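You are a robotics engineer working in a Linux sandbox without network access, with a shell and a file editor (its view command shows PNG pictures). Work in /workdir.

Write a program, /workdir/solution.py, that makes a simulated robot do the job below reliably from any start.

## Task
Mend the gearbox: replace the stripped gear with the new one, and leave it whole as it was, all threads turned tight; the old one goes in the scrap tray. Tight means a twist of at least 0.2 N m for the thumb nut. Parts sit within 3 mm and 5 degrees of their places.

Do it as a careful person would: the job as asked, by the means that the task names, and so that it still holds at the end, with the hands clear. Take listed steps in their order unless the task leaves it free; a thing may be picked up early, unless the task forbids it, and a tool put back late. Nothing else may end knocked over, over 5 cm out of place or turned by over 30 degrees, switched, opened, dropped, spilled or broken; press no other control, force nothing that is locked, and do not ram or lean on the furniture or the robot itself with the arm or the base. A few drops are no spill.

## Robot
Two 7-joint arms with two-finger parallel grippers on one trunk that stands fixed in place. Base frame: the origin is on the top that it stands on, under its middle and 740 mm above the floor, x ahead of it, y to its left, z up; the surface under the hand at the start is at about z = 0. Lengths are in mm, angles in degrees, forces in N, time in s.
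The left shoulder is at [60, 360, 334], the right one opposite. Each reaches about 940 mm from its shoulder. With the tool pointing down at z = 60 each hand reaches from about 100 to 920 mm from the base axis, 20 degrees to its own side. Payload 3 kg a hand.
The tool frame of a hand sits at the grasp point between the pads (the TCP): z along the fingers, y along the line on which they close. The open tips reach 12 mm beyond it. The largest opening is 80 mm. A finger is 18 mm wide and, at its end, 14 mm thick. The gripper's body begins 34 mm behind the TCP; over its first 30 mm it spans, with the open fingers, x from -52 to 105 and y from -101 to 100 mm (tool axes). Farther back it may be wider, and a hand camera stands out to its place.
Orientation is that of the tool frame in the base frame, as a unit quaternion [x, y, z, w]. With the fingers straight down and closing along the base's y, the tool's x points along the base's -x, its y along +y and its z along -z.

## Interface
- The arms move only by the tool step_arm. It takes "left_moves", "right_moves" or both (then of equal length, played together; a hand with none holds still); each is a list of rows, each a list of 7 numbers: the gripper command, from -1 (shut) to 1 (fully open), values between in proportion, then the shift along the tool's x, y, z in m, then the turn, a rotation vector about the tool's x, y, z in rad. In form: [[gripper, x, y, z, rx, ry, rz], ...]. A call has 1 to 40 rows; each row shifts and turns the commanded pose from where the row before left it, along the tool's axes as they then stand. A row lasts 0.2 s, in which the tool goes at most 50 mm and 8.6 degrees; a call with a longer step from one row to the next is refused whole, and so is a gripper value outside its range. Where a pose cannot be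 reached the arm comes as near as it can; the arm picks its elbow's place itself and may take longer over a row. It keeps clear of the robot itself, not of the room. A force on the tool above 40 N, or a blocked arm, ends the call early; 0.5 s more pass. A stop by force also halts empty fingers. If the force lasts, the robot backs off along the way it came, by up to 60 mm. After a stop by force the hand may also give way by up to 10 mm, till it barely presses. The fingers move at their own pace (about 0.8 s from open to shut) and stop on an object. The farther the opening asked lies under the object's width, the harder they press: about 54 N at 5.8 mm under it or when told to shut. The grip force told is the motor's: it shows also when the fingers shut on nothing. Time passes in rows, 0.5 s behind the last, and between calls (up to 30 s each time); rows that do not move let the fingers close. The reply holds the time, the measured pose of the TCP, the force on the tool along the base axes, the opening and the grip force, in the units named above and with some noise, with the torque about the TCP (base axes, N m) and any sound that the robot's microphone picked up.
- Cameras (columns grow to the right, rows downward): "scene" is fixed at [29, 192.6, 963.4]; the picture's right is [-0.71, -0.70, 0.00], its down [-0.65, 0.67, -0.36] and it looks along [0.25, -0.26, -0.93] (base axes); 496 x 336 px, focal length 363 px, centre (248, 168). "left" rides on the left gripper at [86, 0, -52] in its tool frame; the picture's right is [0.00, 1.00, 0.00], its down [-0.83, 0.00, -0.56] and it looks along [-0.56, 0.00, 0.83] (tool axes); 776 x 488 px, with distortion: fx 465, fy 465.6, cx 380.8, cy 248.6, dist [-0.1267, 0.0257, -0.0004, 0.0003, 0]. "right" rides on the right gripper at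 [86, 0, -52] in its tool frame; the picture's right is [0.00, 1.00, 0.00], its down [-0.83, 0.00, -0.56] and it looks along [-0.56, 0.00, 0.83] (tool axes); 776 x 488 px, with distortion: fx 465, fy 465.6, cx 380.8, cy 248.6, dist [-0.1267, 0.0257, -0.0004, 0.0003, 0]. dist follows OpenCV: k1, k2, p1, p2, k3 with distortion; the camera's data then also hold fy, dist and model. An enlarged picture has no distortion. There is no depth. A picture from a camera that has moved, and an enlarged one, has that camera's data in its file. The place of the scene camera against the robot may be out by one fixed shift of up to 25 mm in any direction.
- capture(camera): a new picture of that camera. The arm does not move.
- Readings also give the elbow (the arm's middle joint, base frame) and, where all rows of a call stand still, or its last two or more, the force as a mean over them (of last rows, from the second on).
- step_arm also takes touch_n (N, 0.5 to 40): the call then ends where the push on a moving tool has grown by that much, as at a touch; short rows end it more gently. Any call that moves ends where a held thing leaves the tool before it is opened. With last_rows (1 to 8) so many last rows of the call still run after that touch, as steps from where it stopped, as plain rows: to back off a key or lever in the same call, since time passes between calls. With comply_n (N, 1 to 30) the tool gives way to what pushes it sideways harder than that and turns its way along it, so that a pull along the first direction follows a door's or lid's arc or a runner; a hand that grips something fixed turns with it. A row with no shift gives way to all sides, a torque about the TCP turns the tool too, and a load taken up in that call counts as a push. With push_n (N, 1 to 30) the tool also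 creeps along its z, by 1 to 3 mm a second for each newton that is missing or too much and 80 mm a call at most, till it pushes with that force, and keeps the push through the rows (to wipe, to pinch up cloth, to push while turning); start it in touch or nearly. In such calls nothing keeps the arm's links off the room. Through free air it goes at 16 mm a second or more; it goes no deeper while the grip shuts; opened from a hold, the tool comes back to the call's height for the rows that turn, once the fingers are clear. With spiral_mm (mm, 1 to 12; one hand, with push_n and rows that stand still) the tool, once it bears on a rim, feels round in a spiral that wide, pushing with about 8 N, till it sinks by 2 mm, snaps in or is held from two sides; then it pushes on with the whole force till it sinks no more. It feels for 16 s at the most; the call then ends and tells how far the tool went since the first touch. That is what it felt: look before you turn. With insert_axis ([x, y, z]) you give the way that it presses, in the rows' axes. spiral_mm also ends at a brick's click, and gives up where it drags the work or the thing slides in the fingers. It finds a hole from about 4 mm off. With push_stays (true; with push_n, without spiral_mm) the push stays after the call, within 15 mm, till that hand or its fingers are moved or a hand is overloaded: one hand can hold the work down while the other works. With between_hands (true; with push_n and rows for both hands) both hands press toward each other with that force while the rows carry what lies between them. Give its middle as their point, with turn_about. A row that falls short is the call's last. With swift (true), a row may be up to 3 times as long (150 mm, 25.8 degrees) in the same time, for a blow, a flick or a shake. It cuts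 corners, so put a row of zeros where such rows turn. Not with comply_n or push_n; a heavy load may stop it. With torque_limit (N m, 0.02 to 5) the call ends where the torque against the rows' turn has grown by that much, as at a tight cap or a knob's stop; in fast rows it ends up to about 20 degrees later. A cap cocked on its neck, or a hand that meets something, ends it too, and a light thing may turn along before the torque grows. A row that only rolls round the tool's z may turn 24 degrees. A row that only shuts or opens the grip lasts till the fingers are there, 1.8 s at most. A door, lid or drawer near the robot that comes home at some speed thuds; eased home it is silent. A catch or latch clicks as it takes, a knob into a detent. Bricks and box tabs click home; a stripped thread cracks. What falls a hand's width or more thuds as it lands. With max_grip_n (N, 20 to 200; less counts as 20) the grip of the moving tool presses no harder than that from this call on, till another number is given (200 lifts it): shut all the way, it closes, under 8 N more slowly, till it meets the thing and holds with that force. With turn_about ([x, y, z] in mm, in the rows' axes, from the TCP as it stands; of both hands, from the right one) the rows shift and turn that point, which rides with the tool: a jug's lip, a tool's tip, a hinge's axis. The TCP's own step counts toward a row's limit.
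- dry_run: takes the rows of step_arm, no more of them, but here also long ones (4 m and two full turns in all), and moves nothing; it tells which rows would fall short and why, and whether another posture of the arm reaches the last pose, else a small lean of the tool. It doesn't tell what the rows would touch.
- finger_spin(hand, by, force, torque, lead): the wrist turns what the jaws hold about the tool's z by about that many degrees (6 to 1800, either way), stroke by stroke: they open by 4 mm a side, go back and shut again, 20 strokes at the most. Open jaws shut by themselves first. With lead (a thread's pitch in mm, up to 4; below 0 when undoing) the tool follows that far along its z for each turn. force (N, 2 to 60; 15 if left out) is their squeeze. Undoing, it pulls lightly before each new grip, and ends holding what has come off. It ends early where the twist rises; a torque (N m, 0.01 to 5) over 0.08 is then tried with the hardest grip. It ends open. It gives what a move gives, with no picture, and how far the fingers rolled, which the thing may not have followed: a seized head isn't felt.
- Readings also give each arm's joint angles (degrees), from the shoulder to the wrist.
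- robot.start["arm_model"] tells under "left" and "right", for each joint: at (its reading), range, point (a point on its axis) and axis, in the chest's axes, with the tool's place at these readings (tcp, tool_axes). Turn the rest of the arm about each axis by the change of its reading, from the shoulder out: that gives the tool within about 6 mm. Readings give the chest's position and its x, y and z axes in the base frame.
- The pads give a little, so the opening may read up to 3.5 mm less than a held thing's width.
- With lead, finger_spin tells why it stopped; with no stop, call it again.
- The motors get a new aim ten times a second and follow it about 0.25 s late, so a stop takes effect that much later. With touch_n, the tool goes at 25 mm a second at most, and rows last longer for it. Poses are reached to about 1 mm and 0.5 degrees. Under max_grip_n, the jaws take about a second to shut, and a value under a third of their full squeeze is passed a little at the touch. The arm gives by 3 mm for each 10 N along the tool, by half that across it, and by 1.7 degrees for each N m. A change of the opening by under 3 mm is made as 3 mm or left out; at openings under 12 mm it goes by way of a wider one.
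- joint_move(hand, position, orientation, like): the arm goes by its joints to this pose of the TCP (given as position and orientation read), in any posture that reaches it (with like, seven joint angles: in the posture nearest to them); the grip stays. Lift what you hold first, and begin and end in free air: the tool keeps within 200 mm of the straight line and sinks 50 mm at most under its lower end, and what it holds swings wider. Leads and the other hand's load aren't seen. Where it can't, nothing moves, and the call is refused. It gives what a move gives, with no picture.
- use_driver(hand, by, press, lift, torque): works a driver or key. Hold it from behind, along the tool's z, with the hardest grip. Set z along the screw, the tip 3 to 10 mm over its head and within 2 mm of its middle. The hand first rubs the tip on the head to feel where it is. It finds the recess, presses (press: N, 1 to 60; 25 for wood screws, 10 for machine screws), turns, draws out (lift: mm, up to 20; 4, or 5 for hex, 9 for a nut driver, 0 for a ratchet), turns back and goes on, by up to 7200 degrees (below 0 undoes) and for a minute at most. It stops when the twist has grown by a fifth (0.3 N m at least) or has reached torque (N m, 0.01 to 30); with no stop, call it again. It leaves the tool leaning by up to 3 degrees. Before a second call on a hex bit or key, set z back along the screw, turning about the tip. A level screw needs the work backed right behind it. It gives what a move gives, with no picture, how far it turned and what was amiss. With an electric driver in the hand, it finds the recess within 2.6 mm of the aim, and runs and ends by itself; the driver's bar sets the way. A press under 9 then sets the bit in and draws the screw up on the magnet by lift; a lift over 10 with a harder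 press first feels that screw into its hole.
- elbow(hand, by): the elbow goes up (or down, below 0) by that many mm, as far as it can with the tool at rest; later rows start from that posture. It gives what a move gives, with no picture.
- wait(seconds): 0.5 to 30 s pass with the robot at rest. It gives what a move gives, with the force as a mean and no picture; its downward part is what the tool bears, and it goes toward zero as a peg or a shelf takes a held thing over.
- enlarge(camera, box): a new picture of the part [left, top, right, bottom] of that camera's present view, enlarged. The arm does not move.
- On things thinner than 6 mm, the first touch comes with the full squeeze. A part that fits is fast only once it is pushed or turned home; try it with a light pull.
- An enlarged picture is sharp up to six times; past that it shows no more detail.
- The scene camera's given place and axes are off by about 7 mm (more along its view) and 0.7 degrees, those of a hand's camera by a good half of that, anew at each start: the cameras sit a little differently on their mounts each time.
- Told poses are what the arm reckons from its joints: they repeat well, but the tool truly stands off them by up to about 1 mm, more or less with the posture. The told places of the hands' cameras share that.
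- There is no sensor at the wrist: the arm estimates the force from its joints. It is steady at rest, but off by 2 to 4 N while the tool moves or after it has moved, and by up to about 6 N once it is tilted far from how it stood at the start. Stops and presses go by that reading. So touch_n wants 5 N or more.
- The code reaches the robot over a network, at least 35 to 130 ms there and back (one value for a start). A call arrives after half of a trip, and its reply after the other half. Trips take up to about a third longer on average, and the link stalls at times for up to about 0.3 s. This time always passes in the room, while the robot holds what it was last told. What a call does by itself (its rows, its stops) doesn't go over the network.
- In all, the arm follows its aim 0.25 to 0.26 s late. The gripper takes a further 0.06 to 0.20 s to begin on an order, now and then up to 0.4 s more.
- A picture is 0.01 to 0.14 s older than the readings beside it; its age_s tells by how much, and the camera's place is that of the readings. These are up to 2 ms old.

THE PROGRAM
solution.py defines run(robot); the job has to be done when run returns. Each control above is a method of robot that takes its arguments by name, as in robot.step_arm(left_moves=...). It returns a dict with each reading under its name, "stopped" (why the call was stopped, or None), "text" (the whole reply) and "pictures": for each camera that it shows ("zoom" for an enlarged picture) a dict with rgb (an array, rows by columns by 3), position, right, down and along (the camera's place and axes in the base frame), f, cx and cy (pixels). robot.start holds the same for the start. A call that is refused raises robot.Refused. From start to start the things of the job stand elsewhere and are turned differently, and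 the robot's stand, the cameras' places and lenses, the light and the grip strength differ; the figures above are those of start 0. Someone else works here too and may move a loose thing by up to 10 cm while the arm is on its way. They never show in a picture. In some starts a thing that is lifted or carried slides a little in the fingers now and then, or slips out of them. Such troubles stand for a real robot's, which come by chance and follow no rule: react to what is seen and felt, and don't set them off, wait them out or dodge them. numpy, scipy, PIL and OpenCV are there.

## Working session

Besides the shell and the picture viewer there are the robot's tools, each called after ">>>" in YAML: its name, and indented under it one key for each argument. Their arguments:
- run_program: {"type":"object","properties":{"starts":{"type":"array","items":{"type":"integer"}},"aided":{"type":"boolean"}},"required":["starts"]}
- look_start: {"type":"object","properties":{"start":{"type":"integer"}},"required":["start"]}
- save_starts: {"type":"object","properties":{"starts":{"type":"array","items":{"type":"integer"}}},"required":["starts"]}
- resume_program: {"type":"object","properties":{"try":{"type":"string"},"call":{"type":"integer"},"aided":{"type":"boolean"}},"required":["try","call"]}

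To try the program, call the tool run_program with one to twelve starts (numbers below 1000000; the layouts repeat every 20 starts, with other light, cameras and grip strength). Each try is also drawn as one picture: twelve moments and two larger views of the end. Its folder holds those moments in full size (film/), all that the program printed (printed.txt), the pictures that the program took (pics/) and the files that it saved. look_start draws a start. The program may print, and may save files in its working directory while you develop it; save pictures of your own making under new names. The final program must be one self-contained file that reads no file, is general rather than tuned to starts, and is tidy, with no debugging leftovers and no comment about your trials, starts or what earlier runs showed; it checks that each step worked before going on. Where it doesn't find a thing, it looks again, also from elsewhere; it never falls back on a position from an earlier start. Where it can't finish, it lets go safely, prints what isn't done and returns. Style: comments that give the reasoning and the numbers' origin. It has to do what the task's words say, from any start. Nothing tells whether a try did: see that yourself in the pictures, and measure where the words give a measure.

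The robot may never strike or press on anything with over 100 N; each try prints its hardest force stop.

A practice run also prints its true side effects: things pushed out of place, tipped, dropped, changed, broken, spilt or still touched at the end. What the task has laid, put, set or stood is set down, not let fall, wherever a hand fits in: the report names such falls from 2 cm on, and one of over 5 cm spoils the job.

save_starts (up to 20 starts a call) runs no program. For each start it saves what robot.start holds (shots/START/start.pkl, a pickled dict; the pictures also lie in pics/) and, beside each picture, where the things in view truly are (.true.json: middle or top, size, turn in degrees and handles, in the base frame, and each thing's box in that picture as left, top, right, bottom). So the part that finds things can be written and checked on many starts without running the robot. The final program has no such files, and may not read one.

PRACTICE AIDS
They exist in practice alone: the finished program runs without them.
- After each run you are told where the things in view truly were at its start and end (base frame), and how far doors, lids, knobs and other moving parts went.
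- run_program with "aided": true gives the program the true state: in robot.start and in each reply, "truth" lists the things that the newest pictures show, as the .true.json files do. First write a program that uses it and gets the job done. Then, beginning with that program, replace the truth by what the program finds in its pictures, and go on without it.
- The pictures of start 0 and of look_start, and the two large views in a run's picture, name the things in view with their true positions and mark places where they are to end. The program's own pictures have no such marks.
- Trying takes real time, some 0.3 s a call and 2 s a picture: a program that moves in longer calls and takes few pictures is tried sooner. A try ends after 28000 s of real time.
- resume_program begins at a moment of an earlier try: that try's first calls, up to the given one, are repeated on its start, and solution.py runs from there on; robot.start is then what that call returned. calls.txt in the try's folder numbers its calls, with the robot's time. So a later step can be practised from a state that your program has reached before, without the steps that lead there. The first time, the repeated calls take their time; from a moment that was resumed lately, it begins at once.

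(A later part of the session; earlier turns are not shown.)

```bash
cd /workdir/dev && cat core.py
```

```text
import copy
from collections import namedtuple

import cv2
import numpy as np
from scipy.optimize import least_squares
from scipy.spatial.transform import Rotation

# ---------------------------------------------------------------- rigid frames (mm, degrees)

def frame(shift=(0, 0, 0), turn=(0, 0, 0)):
    """4x4 frame from a shift and a rotation vector."""
    out = np.eye(4)
    out[:3, :3] = cv2.Rodrigues(np.radians(np.array(turn, float)))[0]
    out[:3, 3] = shift
    return out


def numbers(f):
    """The shift and rotation vector of a frame, as six numbers."""
    return np.r_[f[:3, 3], Rotation.from_matrix(f[:3, :3]).as_rotvec(degrees=True)]


def level(x, y, z, yaw):
    return frame((x, y, z), (0, 0, yaw))


def inverse(f):
    out = np.eye(4)
    out[:3, :3] = f[:3, :3].T
    out[:3, 3] = -f[:3, :3].T @ f[:3, 3]
    return out


def apply(f, points):
    return np.asarray(points, float) @ f[:3, :3].T + f[:3, 3]


def apply_each(frames, points):
    frames = np.asarray(frames)
    return points @ frames[:, :3, :3].transpose(0, 2, 1) + frames[:, None, :3, 3]


def raised(f, by):
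    return frame((0, 0, by)) @ f


def shifted(f, shifts):
    frames = np.repeat(f[None], len(shifts), 0)
    frames[:, :shifts.shape[1], 3] += shifts
    return frames


def heading(f):
    """The turn about the vertical that is left once the tilt is taken out."""
    return np.degrees(np.arctan2(f[..., 1, 0] - f[..., 0, 1], f[..., 0, 0] + f[..., 1, 1]))


def tilt(f):
    return np.degrees(np.arccos(np.clip(f[..., 2, 2], -1, 1)))


def lean(f):
    """The least turn that tips the vertical onto a frame's z."""
    return unit(np.cross([0, 0, 1], f[:3, 2])) * tilt(f)


def leaning(position, turn, yaw):
    return frame(position, turn) @ level(0, 0, 0, yaw)


def apart(f, g):
    """How much two frames differ, a degree counting as a millimetre."""
    return np.linalg.norm(numbers(inverse(f) @ g))


def wrap(angle, period=360.0):
    return (angle + period / 2) % period - period / 2


def grid(*axes):
    return np.stack(np.meshgrid(*axes, indexing='ij'), -1).reshape(-1, len(axes)).astype(float)


def span(radius, step):
    return step * np.arange(-int(radius / step), int(radius / step) + 1)


def unit(v):
    v = np.asarray(v, float)
    return v / np.maximum(np.linalg.norm(v, axis=-1, keepdims=True), 1e-9)


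# ---------------------------------------------------------------- shapes

class Solid:
    """An upright prism with a star-shaped outline. `edges` names the edges worth looking for:
    t(op), b(ottom), v(ertical; of a round solid, its two contour lines). A `flat` one hides nothing."""

    def __init__(self, outline, z0, z1, at=(0, 0), edges='tbv', step=1.5, radius=None, flat=False):
        self.z0, self.z1, self.at, self.radius, self.flat = z0, z1, np.array(at, float), radius, flat
        self.edges, self.step = edges, step
        a = np.array(outline, float)
        self.outline = a + self.at
        d = np.roll(a, -1, 0) - a
        out = unit(np.c_[d[:, 1], -d[:, 0], np.zeros(len(a))])
        rows = []
        for i in range(len(a)):
            n = max(1, round(np.linalg.norm(d[i]) / step))
            for s in (np.arange(n) + 0.5) / n:
                for key, z, up in (('t', z1, 1), ('b', z0, -1)):
                    if key in edges:
                        rows.append([*(self.outline[i] + s * d[i]), z, *unit(d[i]), 0, *out[i], 0, 0, up])
            if 'v' in edges and radius is None:
                rows += [[*self.outline[i], z, 0, 0, 1, *out[i], *out[i - 1]] for z in self.heights()]
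        # A row: point, direction of the edge, and the normals of the two faces that meet there.
        self.rows = np.array(rows, float).reshape(-1, 12)
        dense = (a[:, None] + np.linspace(0, 1, 40)[:, None] * d[:, None]).reshape(-1, 2)
        self.reach = np.interp(np.arange(720) * np.pi / 360 - np.pi, np.arctan2(dense[:, 1], dense[:, 0]),
                               np.hypot(*dense.T), period=2 * np.pi)
        # As an obstacle it is a block, or else a full disc; `corners` lie round that, 12 mm apart or less.
        self.round, self.half = len(a) > 4, np.abs(a).max(0)
        if self.round:
            turns = np.arange(16) * np.pi / 8
            ring = self.reach.max() * np.c_[np.cos(turns), np.sin(turns)]
        else:
            ring = np.vstack([np.linspace(p, p + q, 1 + int(np.hypot(*q) / 12), False) for p, q in zip(a, d)])
        self.corners = np.array([[*p, z] for z in (z0, z1) for p in ring + self.at])

    def distance(self, points):
        """How far each point is from it; below 0 inside."""
        p = points[:, :2] - self.at
        aside = np.hypot(*p.T) - self.reach.max() if self.round else np.abs(p) - self.half
        q = np.c_[aside, np.maximum(self.z0 - points[:, 2], points[:, 2] - self.z1)]

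    def heights(self):
        n = max(1, round((self.z1 - self.z0) / self.step))
        return self.z0 + (np.arange(n) + 0.5) / n * (self.z1 - self.z0)

    def rows_from(self, eye):
        one, other = (((eye - self.rows[:, :3]) * self.rows[:, k:k + 3]).sum(1) > 0 for k in (6, 9))
        rows = self.rows[one | other]
        to_eye = eye[:2] - self.at
        if self.radius and 'v' in self.edges and np.hypot(*to_eye) > 1.5 * self.radius:
            for side in (-1, 1):
                a = np.arctan2(to_eye[1], to_eye[0]) + side * np.arccos(self.radius / np.hypot(*to_eye))
                n = np.array([np.cos(a), np.sin(a), 0])
                rows = np.vstack([rows, [[*(self.at + self.radius * n[:2]), z, 0, 0, 1, *n, *n]
                                         for z in self.heights()]])
        return rows

    def hides(self, points, eye):
        """Which points lie behind this solid as seen from the eye."""
        p, d = points[:, :2] - self.at, eye - points
        dz = np.where(np.abs(d[:, 2]) < 1e-6, 1e-6, d[:, 2])
        ta, tb = (self.z0 - points[:, 2]) / dz, (self.z1 - points[:, 2]) / dz
        dd = (d[:, :2] ** 2).sum(1) + 1e-9
        mid = -(p * d[:, :2]).sum(1) / dd
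        half = np.sqrt(np.maximum(mid ** 2 - ((p ** 2).sum(1) - self.reach.max() ** 2) / dd, 0))
        lo = np.maximum(np.maximum(np.minimum(ta, tb), mid - half), 0)
        hi = np.minimum(np.minimum(np.maximum(ta, tb), mid + half), 1)
        hidden = hi > lo + 1e-9
        if self.radius is None and hidden.any():
            k = np.flatnonzero(hidden)
            t = lo[k, None] + (hi - lo)[k, None] * np.linspace(0, 1, 14)
            q = p[k, None] + t[..., None] * d[k, None, :2]
            index = np.rint((np.arctan2(q[..., 1], q[..., 0]) + np.pi) * 360 / np.pi).astype(int) % 720
            hidden[k] = (np.hypot(q[..., 0], q[..., 1]) < self.reach[index]).any(1)
        return hidden


def cylinder(radius, z0, z1, at=(0, 0), edges='tbv', step=1.2, flat=False):
    n = max(14, round(2 * np.pi * radius / step))
    a = np.arange(n) * 2 * np.pi / n
    corner = radius / np.cos(np.pi / n)  # so that the sides' middles lie on the circle
    return Solid(corner * np.c_[np.cos(a), np.sin(a)], z0, z1, at, edges, max(step, 2 * np.pi * radius / n),
                 radius, flat)


def block(length, width, z0, z1, at=(0, 0), edges='tbv', step=2.0, flat=False):
    corners = np.array([[1, -1], [1, 1], [-1, 1], [-1, -1]]) * [length / 2, width / 2]
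    return Solid(corners, z0, z1, at, edges, step, None, flat)


# ---------------------------------------------------------------- pictures

class View:
    """A picture, its lens, and `pose`: the camera's frame (right, down, along) in the base frame."""

    def __init__(self, picture):
        self.rgb = np.ascontiguousarray(picture['rgb'][..., :3])
        self.size = self.rgb.shape[1::-1]
        self.focal = np.array([picture['f'], picture.get('fy', picture['f'])], float)
        self.centre = np.array([picture['cx'], picture['cy']], float)
        self.dist = np.array(picture.get('dist', np.zeros(5)), float)
        self.told = np.eye(4)
        axes = np.array([picture['right'], picture['down'], picture['along']], float).T
        self.told[:3, :3] = Rotation.from_matrix(axes).as_matrix()
        self.told[:3, 3] = picture['position']
        self.pose = self.told
        self.blind = np.zeros(self.rgb.shape[:2], bool)
        self.screens = []  # (solids, frame in the camera) of what stands in the way
        self._maps = {}
        # Colour gradients (x, y) per pixel. The square root evens out edges in shade and in light.
        image = cv2.GaussianBlur(np.sqrt(self.rgb.astype(np.float32) + 6) * 16, (0, 0), 0.8)
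        self.slopes = [cv2.Sobel(image, cv2.CV_32F, 1 - k, k, ksize=3, scale=1 / 8) for k in (0, 1)]

    def lens(self, p):
        """Pixels of points given in the camera's frame."""
        z = np.maximum(p[..., 2], 1.0)
        x, y = np.clip(p[..., 0] / z, -1.6, 1.6), np.clip(p[..., 1] / z, -1.6, 1.6)
        k1, k2, p1, p2, k3 = self.dist
        r = x * x + y * y
        scale = 1 + r * (k1 + r * (k2 + r * k3))
        return np.stack([x * scale + 2 * p1 * x * y + p2 * (r + 2 * x * x),
                         y * scale + p1 * (r + 2 * y * y) + 2 * p2 * x * y], -1) * self.focal + self.centre

    def pixels(self, points):
        return self.lens(apply(inverse(self.pose), points))

    def shows(self, uv, margin=3):
        u, v = np.rint(uv[..., 0]).astype(int), np.rint(uv[..., 1]).astype(int)
        inside = (u >= margin) & (v >= margin) & (u < self.size[0] - margin) & (v < self.size[1] - margin)
        return inside & ~self.blind[np.clip(v, 0, self.size[1] - 1), np.clip(u, 0, self.size[0] - 1)]

    def without(self, bodies, margin=3):
        """This view, blind where these convex bodies (each given by its corners) are."""
        cover = self.blind.astype(np.uint8)
        for corners in bodies:
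            hull = cv2.convexHull(np.rint(self.pixels(corners)).astype(np.int32))
            cv2.fillConvexPoly(cover, hull, 1)
            cv2.polylines(cover, [hull], True, 1, 2 * margin + 1)
        view = copy.copy(self)
        view.blind = cover > 0
        return view

    def behind(self, things):
        """This view, with these things hiding whatever lies behind them."""
        view = copy.copy(self)
        view.screens = [(thing.bulk, inverse(self.pose) @ thing.pose) for thing in things]
        return view

    def in_frame(self, f):
        """This view, with places reckoned in that frame instead of the base's."""
        view = copy.copy(self)
        view.pose = inverse(f) @ self.pose
        return view

    def scale(self, points):
        """Pixels to a millimetre at these points."""
        return self.focal[0] / np.maximum(apply(inverse(self.pose), points)[..., 2], 60)

    def sample(self, points):
        uv = np.clip(np.rint(self.pixels(points)).astype(int), 0, np.array(self.size) - 1)
        return self.rgb[uv[..., 1], uv[..., 0]]

    def around(self, points):
        """Points on a ring round each point, 19 mm off it in the picture: clear of a nut or a handle."""
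        turns = np.arange(20) * np.pi / 10
        return points[..., None, :] + 19 * np.c_[np.cos(turns), np.sin(turns)] @ self.pose[:3, :2].T

    def dark_at(self, points):
        """Black plastic has at most 0.7 of the brightness of what is round it, even in glare."""
        return self.sample(points).max(-1) < 0.75 * np.median(self.sample(self.around(points)).max(-1), axis=-1)

    def colours(self, points):
        """The shares of red, green and blue at each point."""
        rgb = self.sample(points) + 10.0
        return rgb / rgb.sum(1, keepdims=True)

    def yellowness(self, points):
        """The lesser of the red and green shares, less the blue share."""
        colours = self.colours(points)
        return colours[:, :2].min(1) - colours[:, 2]

    def edge_strength(self, uv, normal):
        """How much of an edge across `normal` there is at uv (N x K x 2)."""
        uv = uv.astype(np.float32)
        gx, gy = (cv2.remap(g, uv[..., 0], uv[..., 1], cv2.INTER_CUBIC) for g in self.slopes)
        nx, ny = normal[:, 0, None, None], normal[:, 1, None, None]
        return np.linalg.norm(gx * nx + gy * ny, axis=-1) - np.linalg.norm(gy * nx - gx * ny, axis=-1)

    def edge_maps(self, slack):
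        """For eight directions: near 1 within `slack` px of an edge across that direction. The local
        mean is taken off, or any busy patch (the leaflet, say) would look like everything."""
        if slack not in self._maps:
            gx, gy = self.slopes
            xx, yy, xy = (gx * gx).sum(-1), (gy * gy).sum(-1), (gx * gy).sum(-1)
            disc = cv2.getStructuringElement(cv2.MORPH_ELLIPSE, (2 * slack + 1,) * 2)
            maps = []
            for a in np.arange(8) * np.pi / 8:
                across = np.maximum(xx * np.cos(a) ** 2 + yy * np.sin(a) ** 2 + xy * np.sin(2 * a), 0)
                g = np.maximum(np.sqrt(across) - 1.5 * np.sqrt(np.maximum(xx + yy - across, 0)) - 0.5, 0)
                g = cv2.GaussianBlur(cv2.dilate((g / (g + 4)).astype(np.float32), disc), (0, 0), 0.3 + slack / 2)
                maps.append(g - 0.7 * cv2.blur(g, (25 + 6 * slack,) * 2))
            self._maps[slack] = np.array(maps)
        return self._maps[slack]


def likeness(view, rows, frames, slack):
    """Mean edge evidence for the same edge samples at each of many frames (in the camera)."""
    maps, scores = view.edge_maps(slack), []
    frames, rows = np.array(frames, np.float32), rows.astype(np.float32)
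    for part in np.array_split(frames, 1 + len(frames) * len(rows) // 150000):
        turn = part[:, :3, :3].transpose(0, 2, 1)
        p = rows[:, :3] @ turn + part[:, None, :3, 3]
        t = rows[:, 3:6] @ turn
        along = t[..., :2] * p[..., 2:] - p[..., :2] * t[..., 2:]
        way = np.rint(np.arctan2(along[..., 0], -along[..., 1]) * 8 / np.pi).astype(int) % 8
        uv = view.lens(p)
        u, v = (np.clip(np.rint(uv[..., k]).astype(int), 0, view.size[k] - 1) for k in (0, 1))
        scores.append((maps[way, v, u] * view.shows(uv)).mean(1))
    return np.concatenate(scores)


def edges_in_view(view, group, pose):
    """The edge samples of a group at this pose that the view shows, in the group's frame."""
    placed = [(solids, inverse(view.pose) @ pose @ f) for solids, f in group]
    rows, lifted = [], []
    for (solids, f), (_, in_camera) in zip(group, placed):
        own = np.vstack([s.rows_from(inverse(in_camera)[:3, 3]) for s in solids])
        points = apply(in_camera, own[:, :3] + 0.3 * own[:, 6:9])
        points -= 0.5 * unit(points)
        shown = view.shows(view.lens(points)) & (points[:, 2] > 20)
        rows.append(np.c_[apply(f, own[shown, :3]), own[shown, 3:6] @ f[:3, :3].T])
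        lifted.append(points[shown])  # just off the surface, so that a solid does not hide its own edges
    rows, lifted = np.vstack(rows), np.vstack(lifted)
    free = np.ones(len(rows), bool)
    for solids, f in placed + view.screens:
        back = inverse(f)
        points = apply(back, lifted)
        for solid in solids:
            if not solid.flat:
                free &= ~solid.hides(points, back[:3, 3])
    return rows[free]


def project_edges(view, rows, f):
    uv = view.lens(apply(f, rows[:, :3]))
    along = unit(view.lens(apply(f, rows[:, :3] + 0.1 * rows[:, 3:6])) - uv)
    return uv, np.c_[along[:, 1], -along[:, 0]]


def nearest_edges(view, uv, normal, reach):
    """Offset (px, along the normal) and strength of the likeliest edge within reach of each sample."""
    if not len(uv):
        return np.zeros(0), np.zeros(0)
    steps = np.arange(-np.ceil(reach) - 0.5, np.ceil(reach) + 0.75, 0.5)
    g = view.edge_strength(uv[:, None] + steps[:, None] * normal[:, None], normal)
    peak = (g[:, 1:-1] >= g[:, :-2]) & (g[:, 1:-1] > g[:, 2:]) & (g[:, 1:-1] > 0)
    worth = np.where(peak, np.sqrt(np.abs(g[:, 1:-1])) * np.exp(-0.7 * (steps[1:-1] / reach) ** 2), 0)
    i, k = np.arange(len(uv)), worth.argmax(1) + 1
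    a, b, c = g[i, k - 1], g[i, k], g[i, k + 1]
    offset = steps[k] + 0.25 * np.clip((a - c) / np.minimum(a - 2 * b + c, -1e-6), -1, 1)
    return offset, np.where(worth.max(1) > 0, b, 0)


# `share` of the visible edge samples found their match. `weight` ranks rival fits: the matches beyond
# the two in five that a wrong fit gets by chance, so that a shape which explains more edges wins.
Fit = namedtuple('Fit', 'weight share pose')
NO_FIT = Fit(-np.inf, 0.0, None)


def best(fits):
    return max(fits, key=lambda fit: fit.weight, default=NO_FIT)


def refine(view, group, pose, spread, reaches=(6, 4, 3, 2, 1.5)):
    """Move a group (a list of solids, each with its frame) until its edges lie on the picture's.

    `spread` says how far the pose may be off: along x, y and z, then about them."""
    camera, spread, x = inverse(view.pose), np.array(spread, float), np.zeros(6)

    def moved(y):
        return frame(pose[:3, 3] + y[:3], y[3:]) @ frame(-pose[:3, 3]) @ pose

    def matches(reach):
        rows = edges_in_view(view, group, moved(x))
        uv, normal = project_edges(view, rows, camera @ moved(x))
        return rows[:, :3], uv, normal, *nearest_edges(view, uv, normal, reach)

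    for reach in reaches:
        points, uv, normal, offset, strength = matches(reach)
        slope = np.array([((view.lens(apply(camera @ moved(x + 0.01 * e), points)) - uv) * normal).sum(1) / 0.01
                          for e in np.eye(6)]).T
        step = np.zeros(6)
        for _ in range(6):
            weight = (strength / (strength + 4)) ** 2 / (1 + ((slope @ step - offset) / (0.35 * reach)) ** 2)
            step = np.linalg.solve(slope.T @ (slope * weight[:, None]) + np.diag(spread ** -2),
                                   slope.T @ (weight * offset) - x / spread ** 2)
        x = x + step
    close = max(1.0, 0.3 * view.scale(moved(x)[:3, 3]))  # 1 px or 0.3 mm
    *_, offset, strength = matches(1.5 * close)
    matched, count = np.sum((np.abs(offset) < close) & (strength > 1.5)), len(offset) + 10
    return Fit(matched - 0.4 * count, matched / count, moved(x))


def best_fit(view, group, poses, spread):
    return best(refine(view, group, pose, spread) for pose in poses)


def thinned(rows, count):
    return rows[np.linspace(0, len(rows) - 1, min(count, len(rows))).astype(int)]


def sweep(view, outlines, attitudes, places, step, count):
    """The likeliest few poses of some solids among all these attitudes and places (a `step` apart)."""
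    places = places[view.shows(view.pixels(places))]
    if not len(places):
        return []
    camera, rows = inverse(view.pose), np.vstack([thinned(outline.rows, 32) for outline in outlines])
    slack = int(np.clip(round(0.6 * step * np.median(view.scale(places))), 1, 6))
    scores = np.array([likeness(view, rows, camera @ shifted(attitude, places), slack) for attitude in attitudes])
    found = []
    while len(found) < count and scores.max() > 0:
        a, p = np.unravel_index(scores.argmax(), scores.shape)
        found.append(frame(places[p]) @ attitudes[a])
        scores[:, np.linalg.norm(places - places[p], axis=1) < 20] = 0
    return found


def nearby(view, group, guesses, shifts, count=1):
    """The likeliest few of the guesses, each at the best of the shifts."""
    camera, found = inverse(view.pose), []
    slack = int(np.clip(round(1.1 * view.scale(guesses[0][:3, 3])), 1, 4))  # 1.1 mm
    for guess in guesses:
        rows = edges_in_view(view, group, guess)
        if len(rows) >= 20:
            poses = shifted(guess, shifts)
            scores = likeness(view, thinned(rows, 160), camera @ poses, slack)
            found.append((scores.max(), poses[scores.argmax()]))
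    return [pose for _, pose in sorted(found, key=lambda f: -f[0])[:count]]
```

```bash
cd /workdir/dev && cat see.py
```

```text
# ---------------------------------------------------------------- the things of the job
# Sizes were measured in enlarged pictures. The box's frame: origin on the table under its middle,
# x along the row of shafts toward the green gear. A part's frame: origin in the middle of its underside.

MODULE = 2.5
PLATE_TOP, POST_TOP, SHAFT_TOP, STUD_TOP = 27.6, 60.0, 64.0, 77.0
NUT_SEAT, NUT_LOOSE = 65.0, 71.0  # the thread rises 1 mm a turn; a free nut rests on its start
TRAY_FLOOR = 4.0
STUDS = (-102.0, 102.0)
SHAFTS = (-62.5, -22.5, 17.5, 62.5)
# Share of its edges that a thing must show, anywhere or where it is expected; a wrong match shows about a third.
SEEN, EXPECTED = 0.5, 0.42
# Ranges of yellowness. Brass has 0.24 (0.12 in glare), the stripped gear 0.17, the board 0.1, the table 0.03.
YELLOW, PALE, BLUE, ANY = (0.1, 1), (-0.05, 0.09), (-1, -0.05), (-1, 1)


def wheel(teeth, z0, z1, turn=0.0):
    """A spur wheel, first tooth at `turn`; a flank runs straight from root to pitch circle to tip."""
    r = MODULE * teeth / 2
    flank = np.array([(r - 3.1, 1.7), (r, 1.8), (r + 2.25, 0.7)])
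    tooth = np.vstack([flank * [1, -1], flank[::-1]])
    outline = [tooth @ level(0, 0, 0, turn + 360 * k / teeth)[:2, :2].T for k in range(teeth)]
    return Solid(np.vstack(outline), z0, z1, edges='tb', step=2.5)


def ring(radius, z, at=(0, 0), edges='t'):
    """The rim of a hole or of a screw's head, in a face that looks up ('t') or down ('b')."""
    return cylinder(radius, z - 0.05, z + 0.05, at, edges, flat=True)


class Thing:
    """`solids` is what a camera sees of it, its main outline first; `bulk` is the room that it takes up.
    `local` is its frame on its carrier (the box, a hand or none), and None while its place is unknown."""

    def __init__(self, name, solids, bulk=None, local=None):
        self.name, self.solids, self.group = name, solids, [(solids, np.eye(4))]
        self.bulk = bulk or [solid for solid in solids if solid.z1 - solid.z0 > 1]
        self.corners = np.vstack([solid.corners for solid in self.bulk])
        self.low, self.high = self.corners.min(0), self.corners.max(0)
        self.middle = (self.low + self.high) / 2
        self.carrier, self.local = None, local

    @property
    def pose(self):
        if self.carrier is None:
            return self.local
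        return None if self.carrier.pose is None else self.carrier.pose @ self.local

    @property
    def place(self):
        return apply(self.pose, self.middle)

    def put(self, pose, carrier=None):
        self.carrier, self.local = carrier, pose if carrier is None else inverse(carrier.pose) @ pose

    def bodies(self):
        return [apply(self.pose, solid.corners) for solid in self.bulk]

    def distance(self, points):
        """How far the nearest of the points (last axis but one) is from it, up to 40 mm; below 0 inside."""
        local = apply(inverse(self.pose), points)
        near = ((local > self.low - 40) & (local < self.high + 40)).all(-1)
        gaps = np.full(near.shape, 40.0)
        gaps[near] = np.min([gaps[near]] + [solid.distance(local[near]) for solid in self.bulk], axis=0)
        return gaps.min(-1)


# Ways to take one feature of a part: frames of the hand on the part, the width between the pads, and
# by how many mm the fingers are held back from their full depth.
Grips = namedtuple('Grips', 'frames width short')


def grips(centre, width, depth, pitches, yaws=range(0, 360, 10)):
    """The hand may pitch about the line on which the pads close; the TCP stays `depth` short of the centre."""
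    return [Grips(np.array([level(*centre, yaw) @ frame(turn=(0, pitch, 0)) @ frame((0, 0, depth + short))
                            for yaw in yaws for pitch in pitches]), width, short) for short in (0, 3)]


FROM_ABOVE, FROM_BELOW = span(18, 6), 180 + span(30, 6)


class Part(Thing):
    """A part of the gearbox. It slides down a pin at `along`, from the pin's `tip` to its `seat`, and
    looks the same after a turn by `pitch`. Loose, it may come to rest at any of the `tilts`."""

    def __init__(self, name, solids, tint, along, seat, tip, pitch, ways, tilts):
        super().__init__(name, solids)
        self.tint, self.along, self.seat, self.tip, self.pitch, self.ways = tint, along, seat, tip, pitch, ways
        self.grip = frame(min(ways[0].frames, key=tilt)[:3, 3])  # where the TCP is, straight from above
        self.width = ways[0].width
        self.opening = self.width + 9
        self.footprint = grid(*(np.linspace(-h, h, 2 + int(h / 7.5)) for h in self.high[:2]), [5])
        self.phases = np.arange(0, pitch, 4.0) if 0 < pitch < 360 else [0]
        self.rests = [[self.resting(level(0, 0, 0, yaw) @ frame(turn=(0, angle, 0)))
                       for yaw in range(0, 360, 2 if pitch == 360 else 36 if angle % 180 else 360)] for angle in tilts]

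    def resting(self, attitude):
        """Turned so, its pose with its middle over the origin and its lowest point at z = 0."""
        return frame((*-apply(attitude, self.middle)[:2], -apply(attitude, self.corners)[:, 2].min())) @ attitude

    def has_tint(self, yellowness):
        return (self.tint[0] < yellowness) & (yellowness < self.tint[1])


def gear(name, tint, wheels, height, shaft, seat):
    """Held by its hub, the fingertips end 9 mm under the hub's top, clear of the teeth; overturned, it is
    held by its big wheel. It may lie with one side on the board (16 degrees) or the box (32), on its
    hub's end, or on the hub's edge and its teeth."""
    solids = [wheel(*w) for w in wheels] + [cylinder(9, wheels[-1][2], height)]
    radius = solids[0].reach.max()
    ways = grips((0, 0, height - 4.5), 18, 7.5, FROM_ABOVE) + grips((0, 0, 4), 2 * radius, 5, FROM_BELOW)
    tilts = (0, 16, 32, 180 - np.degrees(np.arctan2(height - 8, radius - 9)), 180)
    return Part(name, solids, tint, SHAFTS[shaft], seat, SHAFT_TOP, 360 / wheels[-1][0], ways, tilts)


def thumb_nut(stud):
    """A knurled disc on a neck. It may also rest on the edges of both (42 degrees), on its rim or its top."""
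    solids = [cylinder(12.55, 5, 14, edges='tb'), cylinder(12.9, 5.5, 13.5, edges='v', flat=True),
              cylinder(7, 0, 5), ring(3.3, 14), ring(3.3, 0, edges='b')]
    ways = grips((0, 0, 9.5), 24, 5.5, np.r_[span(72, 6), FROM_BELOW])
    return Part('thumb nut', solids, YELLOW, stud, NUT_SEAT, STUD_TOP, 0, ways, (0, 42, 90, 180))


def clear_cover():
    """Its handle stands a little off the middle; that and its holes tell its ends apart. Held by the
    handle's ends, the pads square it up."""
    solids = [block(232, 30, 0, 5, edges='tb', step=3, flat=True), block(21.7, 11.9, 5, 19, (-2.4, 0), step=1.2),
              *(ring(3.45, 5, (u, 0)) for u in STUDS + SHAFTS)]
    ways = grips((-2.4, 0, 13), 22, 7, FROM_ABOVE, (-90, 90))
    return Part('cover', solids, ANY, 0, POST_TOP, STUD_TOP, 360, ways, [0])


class Bench:
    """Where everything is, and how pictures bring that up to date."""

    def __init__(self):
        self.box = Thing('gearbox', [block(235.7, 90, 0, PLATE_TOP, edges='t', step=3)]
                         + [ring(3.25, 28.3, (u, v)) for u in (-108, 0, 108) for v in (-38, 38)]
                         + [cylinder(6.9, PLATE_TOP, POST_TOP, (u, 0), step=1.5) for u in STUDS]
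                         + [cylinder(3, NUT_SEAT, STUD_TOP - 1, (u, 0), 'v') for u in STUDS]
                         + [cylinder(2, PLATE_TOP, SHAFT_TOP, (u, 0), 't') for u in SHAFTS])
        walls = [block(130, 4, 0, 28, (0, v)) for v in (-63, 63)] + [block(4, 130, 0, 28, (u, 0)) for u in (-63, 63)]
        self.tray = Thing('scrap tray', [block(130, 130, 0, 28, edges='tb', step=4, flat=True)],
                          [block(130, 130, 0, TRAY_FLOOR), *walls])
        self.board = Thing('gear board', [block(100, 110, 0, 9, edges='t', step=4), cylinder(3, 9, 24, edges='')])
        self.leaflet = Thing('leaflet', [block(297, 420, -1, 0, edges='t', step=6)], [block(297, 420, -150, 0)])
        self.table = Thing('table', [], [block(1600, 1600, -50, 0, edges='')], np.eye(4))
        stands = [block(190, 190, 0, 900, (25, y), '') for y in (-360, 360)] + [block(100, 100, 0, 900, edges='')]
        self.stands = Thing("robot's stands", [], stands, np.eye(4))

        double = [(20, 0, 8, 9), (10, 8, 19)]
        self.red = gear('red gear', ANY, [(12, 0, 8)], 30, 0, 29)
        self.old = gear('stripped gear', YELLOW, double, 30, 1, 29)
        self.new = gear('new gear', PALE, double, 30, 1, 29)
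        self.blue = gear('blue gear', BLUE, [(22, 0, 8)], 20, 2, 39)
        self.green = gear('green gear', ANY, [(14, 0, 8)], 20, 3, 39)
        self.cover, self.nuts = clear_cover(), [thumb_nut(stud) for stud in STUDS]
        self.parts = [self.red, self.old, self.new, self.blue, self.green, self.cover, *self.nuts]
        self.things = [self.box, self.tray, self.board, self.leaflet, self.table, self.stands, *self.parts]
        for part in self.parts:
            if part is not self.new:
                self.pin(part, part.seat, 0)
        self.pin(self.blue, self.blue.seat, self.blue.pitch / 2)

    def pin(self, part, z, turn):
        part.carrier, part.local = self.box, level(part.along, 0, z, turn)

    def on(self, carrier):
        return [part for part in self.parts if part.carrier is carrier]

    def held(self):
        return [part for part in self.parts if part.carrier not in (None, self.box)]

    def at_rest(self):
        return [thing for thing in self.things if thing.pose is not None and thing not in self.held()]

    def clearance(self, points, ignore=()):
        return np.min([thing.distance(points) for thing in self.at_rest() if thing not in ignore], axis=0)

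    def box_group(self):
        return self.box.group + [(part.solids, part.local) for part in self.on(self.box)]

    def in_tray(self, part):
        return (part.carrier is None and part.pose is not None
                and np.abs(apply(inverse(self.tray.pose), part.place)[:2]).max() < 40)

    # ------------------------------------------------------------ things whose place is known roughly

    def see_box(self, view, radius=6, depth=0):
        """Find the box near its last known place, and how each part in it sits and is turned."""
        clear, spread = view.behind(self.held()), (9, 9, 9, 3, 3, 3)
        poses = nearby(clear, self.box_group(), [self.box.pose @ level(0, 0, 0, a) for a in (-1.5, 0, 1.5)],
                       grid(span(radius, 1.5), span(radius, 1.5), span(depth, 6)))
        fit, before = best_fit(clear, self.box_group(), poses, spread), self.box.pose
        if fit.share >= EXPECTED:
            self.box.put(fit.pose)
            for part in self.on(self.box):
                self.see_fitted(view, part)
            fit = refine(clear, self.box_group(), fit.pose, spread, (4, 3, 2, 1.5))
        self.box.put(fit.pose if fit.share >= SEEN else before)
        return fit.share >= SEEN

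    def see_fitted(self, view, part):
        """Is the part on its pin? Notes its height there and, for a gear, how it is turned."""
        view = view.behind([other for other in self.on(self.box) + self.held() if other is not part])
        guesses = [self.box.pose @ level(part.along, 0, part.seat, phase) for phase in part.phases]
        poses = nearby(view, part.group, guesses, grid([0], [0], np.arange(0, 10)), 2)
        fit = best_fit(view, part.group, poses, (0.25, 0.25, 2, 0.05, 0.05, 4))
        if fit.share >= EXPECTED:
            local = inverse(self.box.pose) @ fit.pose
            self.pin(part, local[2, 3] if local[2, 3] > part.seat + 2.2 else part.seat,  # a fit errs by up to 1.5 mm
                     heading(local) if len(part.phases) > 1 else 0)
        return fit.share >= EXPECTED

    def see_held(self, view, part):
        """Find how the part sits in the hand. It can have slid along the pads and tipped between them;
        a round one may also be turned. That it has slid far needs clearly better evidence."""
        view = view.in_frame(view.hand)
        spread = (0.4, 0.05, 2, 0.05, 2, 0.05) if part is self.cover else (2, 0.5, 2, 0.5, 3, 4)
        pivot = frame(apply(part.local, part.grip[:3, 3]))
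        guesses = [pivot @ frame(turn=(0, tip, 0)) @ inverse(pivot) @ part.local @ level(0, 0, 0, phase)
                   for tip in (0, -8, 8) for phase in part.phases]
        shifts = grid(span(7, 1), [0], np.arange(-12, 6))
        slid = best_fit(view, part.group, nearby(view, part.group, guesses, shifts, 3), spread)
        fit = refine(view, part.group, part.local, spread)
        if slid.share > fit.share + 0.06:
            fit = slid
        if fit.share >= SEEN:
            part.local = self.best_half(view, part, fit, spread).pose
        return fit.share >= SEEN

    def best_half(self, view, part, fit, spread):
        """A double gear's big wheel also fits when the pinion is half a tooth off, so try both."""
        if part in (self.old, self.new) or part is self.cover and part.carrier is None:  # the cover, end for end
            return best([fit, refine(view, part.group, fit.pose @ level(0, 0, 0, part.pitch / 2), spread)])
        return fit

    def see_loose(self, view, part):
        return self.match_loose(view, part, [part.pose], 12) or self.find(view, part)

    def match_loose(self, view, part, poses, radius):
        """Look for a part within a radius of each pose, in all the ways in which it can rest. That it
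        leans in some other way needs clearly better evidence."""
        shifts, fits = grid(span(radius, 1.5), span(radius, 1.5)), []
        firm, free = (5, 5, 3, 0.2, 0.2, 8), (5, 5, 3, 8, 8, 8)
        for pose in poses:
            middle = apply(pose, part.middle)
            sight = np.linspace(middle, view.pose[:3, 3], 20)
            clear = view.behind([thing for thing in self.at_rest() + self.held()
                                 if thing.solids and thing is not part and thing.distance(sight) < 40])
            ground = frame((*middle[:2], apply(pose, part.corners)[:, 2].min()))
            for guesses, spreads in [([pose], [free])] + [(ground @ np.array(rest), [firm, free]) for rest in part.rests]:
                guesses = [guess @ level(0, 0, 0, phase) for guess in guesses for phase in part.phases]
                guesses = nearby(clear, part.group, guesses, shifts, 2)
                for spread in spreads:
                    fit = best_fit(clear, part.group, guesses, spread)
                    if fit.share >= SEEN and fit.weight > 15 and self.looks_like(view, part, fit.pose):
                        fit = self.best_half(clear, part, fit, spread)
                        fits.append(fit._replace(weight=fit.weight * (1 if spread is firm else 0.85)))
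        if fits:
            part.put(best(fits).pose)
            local = inverse(self.box.pose) @ part.pose
            if np.hypot(local[0, 3] - part.along, local[1, 3]) < 4 and tilt(local) < 10:  # on its own pin
                self.pin(part, local[2, 3], heading(local))
        return bool(fits)

    def looks_like(self, view, part, pose):
        """Has it the part's colour? The clear cover's long edges fit on any straight edge, so its black
        handle must show, and it must not run through the box. A nut's few edges also fit on bits of the
        stripped gear or the board, so it must be yellower than four fifths of what surrounds it."""
        if part is self.cover:
            return (view.dark_at(apply(pose @ part.grip, grid(span(7, 7), span(3, 3), [-5]))).mean() > 0.7
                    and self.box.distance(apply(pose, grid(span(80, 10), [0], [5]))) > -4)
        inside = view.yellowness(apply(pose, part.bulk[0].corners * [0.7, 0.7, 1])).mean()
        around = view.yellowness(view.around(apply(pose, part.middle)))
        return part.has_tint(inside) and (part not in self.nuts or inside > np.percentile(around, 80) + 0.05)

    def see_tray(self, view):
        view = view.behind(self.held())
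        poses = nearby(view, self.tray.group, [self.tray.pose], grid(span(24, 1.5), span(24, 1.5)))
        fit = best_fit(view, self.tray.group, poses, (5, 5, 0.5, 0.3, 0.3, 3))
        if fit.share >= SEEN:
            self.tray.put(fit.pose)
        return fit.share >= SEEN

    # ------------------------------------------------------------ things that may be anywhere

    def find(self, view, thing):
        """Search the whole of a view for a thing; what is known to be something else is left out."""
        if thing in self.parts:
            return self.find_part(view, thing)
        others = [other for other in self.at_rest() + self.held()
                  if other.solids and other not in (thing, self.board, self.tray, *self.on(thing))]
        view = view.without([body for other in others for body in other.bodies()])
        group, spread = thing.group, (10, 10, 2, 0.5, 0.5, 5)

        def candidates(period, step, attitude=np.eye(4)):
            attitudes = [level(0, 0, 0, a) @ attitude for a in span(period / 2, step)]
            poses = sweep(view, thing.solids[:1], attitudes, self.table_places(7), 7, 4)
            return [pose for guess in poses for pose in nearby(view, group, [guess], grid(span(21, 1.5), span(21, 1.5)))]

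        if thing is self.box:
            poses, group = [self.facing(view, pose) for pose in candidates(180, 4)], self.box_group()
        elif thing is self.tray:  # it is red
            poses = [pose for pose in candidates(90, 6)
                     if np.median(view.colours(apply(pose, grid(span(45, 45), span(45, 45), [0])))[:, 0]) > 0.48]
        elif thing is self.board:
            poses = candidates(180, 8)
        else:  # the leaflet, an A3 sheet that stands on its long edge and leans back by 27 degrees
            poses, spread = candidates(60, 2, frame(turn=(0, -63, 0)) @ frame((148.5, 0, 0))), (10, 10, 2, 1, 1, 3)
        fit = best_fit(view, group, poses, spread)
        if fit.share >= SEEN:
            thing.put(fit.pose)
        return fit.share >= SEEN

    def facing(self, view, pose):
        """The plate fits both ways round: tell by the red and the green gear, and by the blue one's side."""
        def colour(along, aside, z):
            return view.colours(apply(pose, grid(along + span(6, 6), (-aside, aside), [z]))).mean(0)

        lead = ((colour(SHAFTS[0], 11, 37) - colour(SHAFTS[3], 11, 47)) @ [1, -1, 0]
                + (colour(SHAFTS[2], 21, 47) - colour(-SHAFTS[2], 21, 37)) @ [-1, 0, 1])
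        return pose if lead > 0 else pose @ level(0, 0, 0, 180)

    def table_places(self, step):
        return grid(np.arange(70, 640, step), span(500, step), [0])

    def find_part(self, view, part):
        """A part may lie on the table, on any wide top that stands on it, or back on its own pin."""
        step = 3.5
        places = [self.table_places(step)]
        for thing in {self.box, self.tray, self.board, *self.on(self.box)} & set(self.at_rest()) - {part}:
            places += [apply(thing.pose, grid(*(span(h, step) for h in solid.half), [solid.z1]))
                       for solid in thing.bulk if solid.half.min() > 12]
        places = np.vstack(places)
        alike = [other for other in self.at_rest() + self.held() if other is not part
                 and (other is self.leaflet or np.allclose(other.high, part.high))]  # its twin, and its pictures
        view = view.without([body for other in alike for body in other.bodies()])
        if part is self.cover:  # flat, or with one end up on something and rolled to either side
            poses = []
            for pitch in (0, 8, 15, 22, 29):
                attitudes = [part.resting(level(0, 0, 0, yaw) @ frame(turn=(0, pitch, 0)) @ frame(turn=(roll, 0, 0)))
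                             for roll in (0, -25, 25)[:3 if pitch else 1] for yaw in np.arange(0, 360, 2.5)]
                dark = view.dark_at(places + [0, 0, apply(attitudes[0], (0, 0, 15))[2]])
                poses += sweep(view, part.solids[:2], attitudes, places[dark], step, 2 if pitch else 4)
        else:
            tinted = part.has_tint(view.yellowness(places + [0, 0, part.middle[2] / 2]))
            poses = sweep(view, part.solids[:1], [a for rest in part.rests for a in rest], places[tinted], step, 4)
        if not any(other.along == part.along for other in self.on(self.box) if other is not part):
            poses.append(self.box.pose @ level(part.along, 0, part.seat + 3, 0))
        return self.match_loose(view, part, poses, 9)
```

```bash
cd /workdir/dev && cat arm.py debug.py sab.py tr.sh
```

```text
# ---------------------------------------------------------------- the arms

class Trouble(Exception):
    """A step went wrong in a way that looking again and repeating it may mend."""


FLIP = np.diag([-1.0, 1, -1, 1])  # a hand's pose here is its tool frame with z up: level when pointing down
# Points on the gripper's body, from its given spans: a rail along y, the camera's bracket toward -x, the wrist.
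BODY = np.vstack([grid(span(52, 13), span(101, 12.6), [34]), grid((-105, -88, -70), span(45, 15), [34]),
                  grid((-52, 52), span(101, 50), (70, 110)), grid([-110], span(45, 45), (70, 110)),
                  grid(span(55, 55), span(55, 55), (170, 230))])


def finger(opening, sign):
    """Points on one finger, in the hand's frame: it grows thicker away from its tip."""
    return np.array([(x, sign * (opening / 2 + share * thick), z) for x in (-9.5, 0, 9.5) for share in (0, 0.5, 1)
                     for thick, z in ((14.5, -12), (17, 0), (20, 13), (31, 24), (42, 34))])


def fingers(opening):
    return np.vstack([finger(opening, -1), finger(opening, 1)])


class Arm:
    def __init__(self, robot, side):
        self.robot, self.side = robot, side
        self.sign = 1 if side == 'left' else -1
        self.shoulder = np.array([60.0, 360.0 * self.sign])
        self.read(robot.start)
        self.opening = self.width  # what the rows ask of the fingers
        self.mount = inverse(self.pose) @ View(robot.start['pictures'][side]).told
        self.calibrated = False
        self.barred = []  # poses that it fell short of
        # It waits high over its own side, where the other arm passes beneath. Going up straight ahead of
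        # the shoulder, from the gate, keeps the elbow off the side wall and the wrist short of the shelf.
        self.gate, self.perch = level(370, 345 * self.sign, 370, 0), level(300, 345 * self.sign, 620, 0)

    def read(self, reply):
        tool = np.eye(4)
        tool[:3, :3] = Rotation.from_quat(reply[self.side + '_orientation']).as_matrix()
        tool[:3, 3] = reply[self.side + '_position']
        self.pose, self.width = tool @ FLIP, reply[self.side + '_width']
        self.joints, self.twist = reply[self.side + '_joint angles'], reply[self.side + '_wrist_torque'][2]

    def order(self, control, **arguments):
        """Call one of the robot's moves; returns why it was stopped, or None."""
        try:
            reply = control(**arguments)
        except self.robot.Refused as refusal:
            raise Trouble(f'a move was refused: {refusal}') from refusal
        self.read(reply)
        return reply['stopped']

    def distance(self, point):
        return np.linalg.norm(np.asarray(point)[..., :2] - self.shoulder, axis=-1)

    def bearing(self, point):
        d = np.asarray(point)[..., :2] - self.shoulder
        return np.degrees(np.arctan2(d[..., 1], d[..., 0]))

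    def easy_yaw(self, point):
        """The yaw at which the last joint stands in the middle of its range (-209 to 119 degrees)."""
        return self.bearing(point) - 45 * self.sign

    def row(self, shift=(0, 0, 0), turn=(0, 0, 0)):
        flip = np.diag(FLIP)[:3]
        return [min(self.opening / 40 - 1, 1.0), *(flip * shift / 1000).tolist(), *np.radians(flip * turn).tolist()]

    def play(self, rows, **options):
        return self.order(self.robot.step_arm, **{self.side + '_moves': rows}, **options)

    def way(self, start, goal, step):
        """Poses along a straight line, bent out where it would pass too near the shoulder. A big turn
        takes the way round that keeps the last joint off its stops."""
        ends = []
        for pose in (start, goal):
            near = self.easy_yaw(pose[:3, 3])
            if ends and abs(wrap(heading(goal) - heading(start))) < 30:
                near = ends[0][6]
            ends.append(np.r_[pose[:3, 3], lean(pose), near + wrap(heading(pose) - near)])
        nearest = min(self.distance(ends[0]), self.distance(ends[1]), 360)
        ways = ends[0] + np.linspace(0, 1, 200)[:, None] * (ends[1] - ends[0])
        outward = unit(ways[:, :2] - self.shoulder)
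        ways[:, :2] = self.shoulder + outward * np.maximum(self.distance(ways), nearest)[:, None]
        d = np.diff(ways, axis=0)
        turn = np.hypot(np.linalg.norm(d[:, 3:6], axis=1), d[:, 6]) / 7.5  # a row turns by 8.6 degrees at most
        cost = np.r_[0, np.cumsum(np.maximum(np.linalg.norm(d[:, :3], axis=1) / step, turn) + 1e-6)]
        shares = np.linspace(0, cost[-1], 2 + int(cost[-1]))[1:]
        return [leaning(w[:3], w[3:6], w[6]) for w in np.array([np.interp(shares, cost, c) for c in ways.T]).T]

    def path(self, goals, step=40.0):
        poses = [self.pose]
        for goal in goals:
            poses += self.way(poses[-1], goal, step)
        return poses[1:]

    def rows_along(self, poses):
        """Reckoned from the measured pose, so that each move makes up for the last one's error."""
        return [self.row(*np.split(numbers(inverse(a) @ b), 2)) for a, b in zip([self.pose] + poses, poses)]

    def rows_rolling(self, angle, step, rise=0.0):
        count = int(abs(angle) / step) + 1
        return [self.row((0, 0, rise / count), (0, 0, angle / count))] * count

    def move(self, *goals, step=40.0, **options):
        poses = self.path(goals, step)
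        for first in range(0, len(poses), 40):  # a call takes 40 rows
            leg = poses[first:first + 40]
            stop = self.play(self.rows_along(leg), **options)
            if stop:
                return stop
            if apart(self.pose, leg[-1]) > 8:  # the arm keeps clear of the robot by falling short
                self.barred.append(leg[-1])
                raise Trouble(f'the {self.side} hand cannot get there')
        return None

    def grip(self, opening, **options):
        self.opening = opening
        return self.play([self.row()], **options)

    def swing(self, pose):
        """Go by the joints into the plainest posture for a pose: elbow up, upper arm not twisted. The
        angles are those of the arm's model, for a hand that points down or across at the other one."""
        if tilt(pose) < 45:
            bearing = self.bearing(pose[:3, 3])
            like = [-self.sign * bearing, -20, 0, 145, 0, 60, self.sign * wrap(heading(pose) - bearing)]
        else:
            like = [10, 0, 10, 160, 110, 82, self.sign * heading(pose) - 72]
        try:
            return self.order(self.robot.joint_move, hand=self.side, position=pose[:3, 3].tolist(),
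                              orientation=Rotation.from_matrix((pose @ FLIP)[:3, :3]).as_quat().tolist(),
                              like=[float(angle) for angle in like])
        except Trouble:  # no way by the joints: go straight, in whatever posture
            return self.move(pose)

    def look(self):
        """A picture, blind where the fingers are; widely so while the camera's place is in doubt."""
        view = View(self.robot.capture(camera=self.side)['pictures'][self.side])
        view.hand, view.pose = self.pose, self.pose @ self.mount
        return view.without([apply(self.pose, finger(self.width, s)) for s in (-1, 1)], 3 if self.calibrated else 40)


# ================= dev only
import pickle as _pk, time as _tm, traceback as _tb
np.set_printoptions(suppress=True,precision=2,linewidth=220)
_D=dict(n=0,t=0,truth=[],calls=0,last=None)
_print=print
def log(*a):
    with open('log.txt','a') as f: _print(f"[{_D['calls']} {_D['t']:.0f}s]",*a,file=f)
def print(*a): log('PRINT',*a); _print(*[str(x)[:60] for x in a])
_order=Arm.order
def _o(self,control,**k):
    def c(**k):
        r=control(**k); _D['t']=r['time_s']; _D['calls']+=1; _D['r']=r
        for l in r.get('text','').split('\n'):
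            if 'out of reach' in l or 'sound' in l or 'heard' in l or 'micro' in l: log('TEXT',l[:200])
        return r
    s=_order(self,c,**k); r=_D['r']; rows=k.pop(self.side+'_moves',None)
    log(f'   {self.side[0]}',f'n={len(rows)} {k or ""}' if rows else 'JM',self.pose[:3,3].round(1),f'yaw {heading(self.pose):.1f} tilt {tilt(self.pose):.1f} w {self.width} F',r[self.side+'_ft_force'],'T',self.twist,'j',np.round(self.joints).astype(int),'ely',round(r[self.side+'_elbow'][1]),('STOP '+s[:110]) if s else ''); return s
Arm.order=_o
class _Rob:
    def __init__(s,r): s.r=r; s.start=r.start; s.Refused=r.Refused
    def capture(s,**k):
        r=s.r.capture(**k); _D['calls']+=1; _D['truth']=r.get('truth') or []; _D['pic']=r['pictures'][k['camera']]; return r
    def __getattr__(s,n): return getattr(s.r,n)
def _state(job):
    b=job.bench
    return [(t.name,'box' if t.carrier is b.box else 'hand' if t.carrier else None,None if t.local is None else t.local.copy()) for t in b.things]
_look=Arm.look
def _l(self):
    v=_look(self); _D['n']+=1; log('LOOK',_D['n']); job=_D['job']
    _pk.dump(dict(pic={k:x for k,x in _D['pic'].items() if k!='rgb'},side=self.side,pose=self.pose,mount=self.mount,mounts=[a.mount for a in job.arms],width=self.width,calibrated=self.calibrated,truth=_D['truth'],calls=_D['calls'],
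        state=_state(job)),open(f"v{_D['n']:03}.pkl",'wb'))
    cv2.imwrite(f"v{_D['n']:03}.png",v.rgb[:,:,::-1]); return v
Arm.look=_l
_NAME={'gearbox':'gearbox base','cover':'clear cover','scrap tray':'scrap','leaflet':'gearbox leaflet'}
def _err(t):
    if t.local is None: return ''
    c=[x for x in _D['truth'] if x['name']==_NAME.get(t.name,t.name)]
    p=apply(t.pose,(0,0,{'gearbox':38.5,'scrap tray':4,'gear board':12,'leaflet':0}.get(t.name,t.high[2]/2)))
    if not c: return f'at {p.round(1)} tilt {tilt(t.pose):.1f}'
    x=min(c,key=lambda x:np.linalg.norm(p-x.get('centre',x.get('top'))))
    return f"at {p.round(0)} err {(p-x.get('centre',x.get('top'))).round(1)} yaw {wrap(heading(t.pose)-x['yaw'],getattr(t,'pitch',360) or 1e-3):.1f} tilt {tilt(t.pose):.1f}/{x.get('tilt')}"
_bf=best_fit
def best_fit(*a):
    r=_bf(*a); _D['sh'].append(round(float(r.share),2)); return r
def _wrap_see(name):
    f=getattr(Bench,name)
    def g(self,view,*a):
        outer=_D.get('sh'); _D['sh']=[]; t0=_tm.process_time(); r=f(self,view,*a)
        t=a[0] if a and isinstance(a[0],Thing) else self.tray if name=='see_tray' else self.box
        if outer is None: log(' ',name,t.name,bool(r),_err(t),f'h {t.local[2,3]-t.seat:.1f}' if name=='see_fitted' else '',numbers(t.local).round(1) if name=='see_held' else '',f'{_tm.process_time()-t0:.1f}s',str(_D['sh']).replace("'",'').replace(' ','')[:150])
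        else: outer.append(t.name[:3]+str(max(_D['sh'],default=0)))
        _D['sh']=outer; return r
    setattr(Bench,name,g)
for _n in [n for n in vars(Bench) if n.startswith('see_') or n=='find']: _wrap_see(_n)
def _wrap_step(name):
    f=getattr(Job,name)
    def g(self,*a,**k):
        if name not in('feel_down','grasp_for'): log(name.upper(),*[x.name for x in a if isinstance(x,Thing)])
        r=f(self,*a,**k)
        if name in('feel_down','slide_on','wring'): log('  ->',name,np.round(r,2))
        if name=='grasp_for': log('    grasp',a[1].side[0],round(r[2]),r[0][:3,3].round(),f'yaw {heading(r[0]):.0f} tilt {tilt(r[0]):.0f} askew {tilt(inverse(r[0])@a[0].pose):.0f} w {r[1]:.0f} body',self.bench.clearance(apply(r[0],BODY)).round(),'tips',self.bench.clearance(apply(r[0],fingers(r[1]+9))).round(1))
        return r
    setattr(Job,name,g)
for _n in 'survey calibrate search set_aside scrap refit screw_on unscrew slide_on sway pick_up set_down retire feel_down turn_over inspect leave back_off grasp_for wring straighten'.split(): _wrap_step(_n)
_init=Job.__init__
def _i(self,robot): _init(self,robot); _D['job']=self
Job.__init__=_i
_run=run
def run(robot):
    try: _run(_Rob(robot))
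    except Exception: log(_tb.format_exc()); _print(_tb.format_exc()[-300:])
    log('END')

# ================= dev only: own deliberate drops, to practise the recovery
import random as _rd
_play=Arm.play
def _p(self,rows,**k):
    job=_D['job']; part=job.load() if job.arm is self else None
    if 'rng' not in _D:
        _D['rng']=_rd.Random(str(self.robot.start['left_position'])+str(self.robot.start['right_position'])+SAB_SEED)
        _D['plan']={(n,_D['rng'].randrange(c)) for n,c in _D['rng'].sample(SAB_PARTS,SAB_N)}; _D['cnt']={}
        log('PLAN',_D['plan'])
    if part and len(rows)>=7 and not k and not _D.get('busy'):
        n=_D['cnt'].get(part.name,0); _D['cnt'][part.name]=n+1
        if (part.name,n) in _D['plan']:
            cut=_D['rng'].randrange(2,len(rows)-1)
            up=[[self.width/40-1+0.5]+r[1:] for r in rows[cut:cut+2]]
            _play(self,rows[:cut]+up+[up[0][:1]+[0]*6]*2); _play(self,[self.row()])
            log('PRINT DROP',part.name,self.pose[:3,3].round())
            return 'the held thing left the tool'
    return _play(self,rows,**k)
Arm.play=_p
#!/bin/bash
# tr.sh RUN PATTERN N : condensed trace after a pattern
f=/workdir/runs/$1/log.txt; n=$(grep -n "$2" $f | head -1 | cut -d: -f1); sed -n "$n,\$p" $f | grep -E "LOOK|(True|False)|PRINT|TURN_OVER|SET_DOWN|TEXT|grasp" | grep -v "see_box gearbox True" | sed -e 's/^\[[0-9]* [0-9]*s\]//' | cut -c1-${4:-130} | paste -sd' ' | sed -e 's/ LOOK/\nLOOK/g' | tr -s ' ' | head -$3
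```

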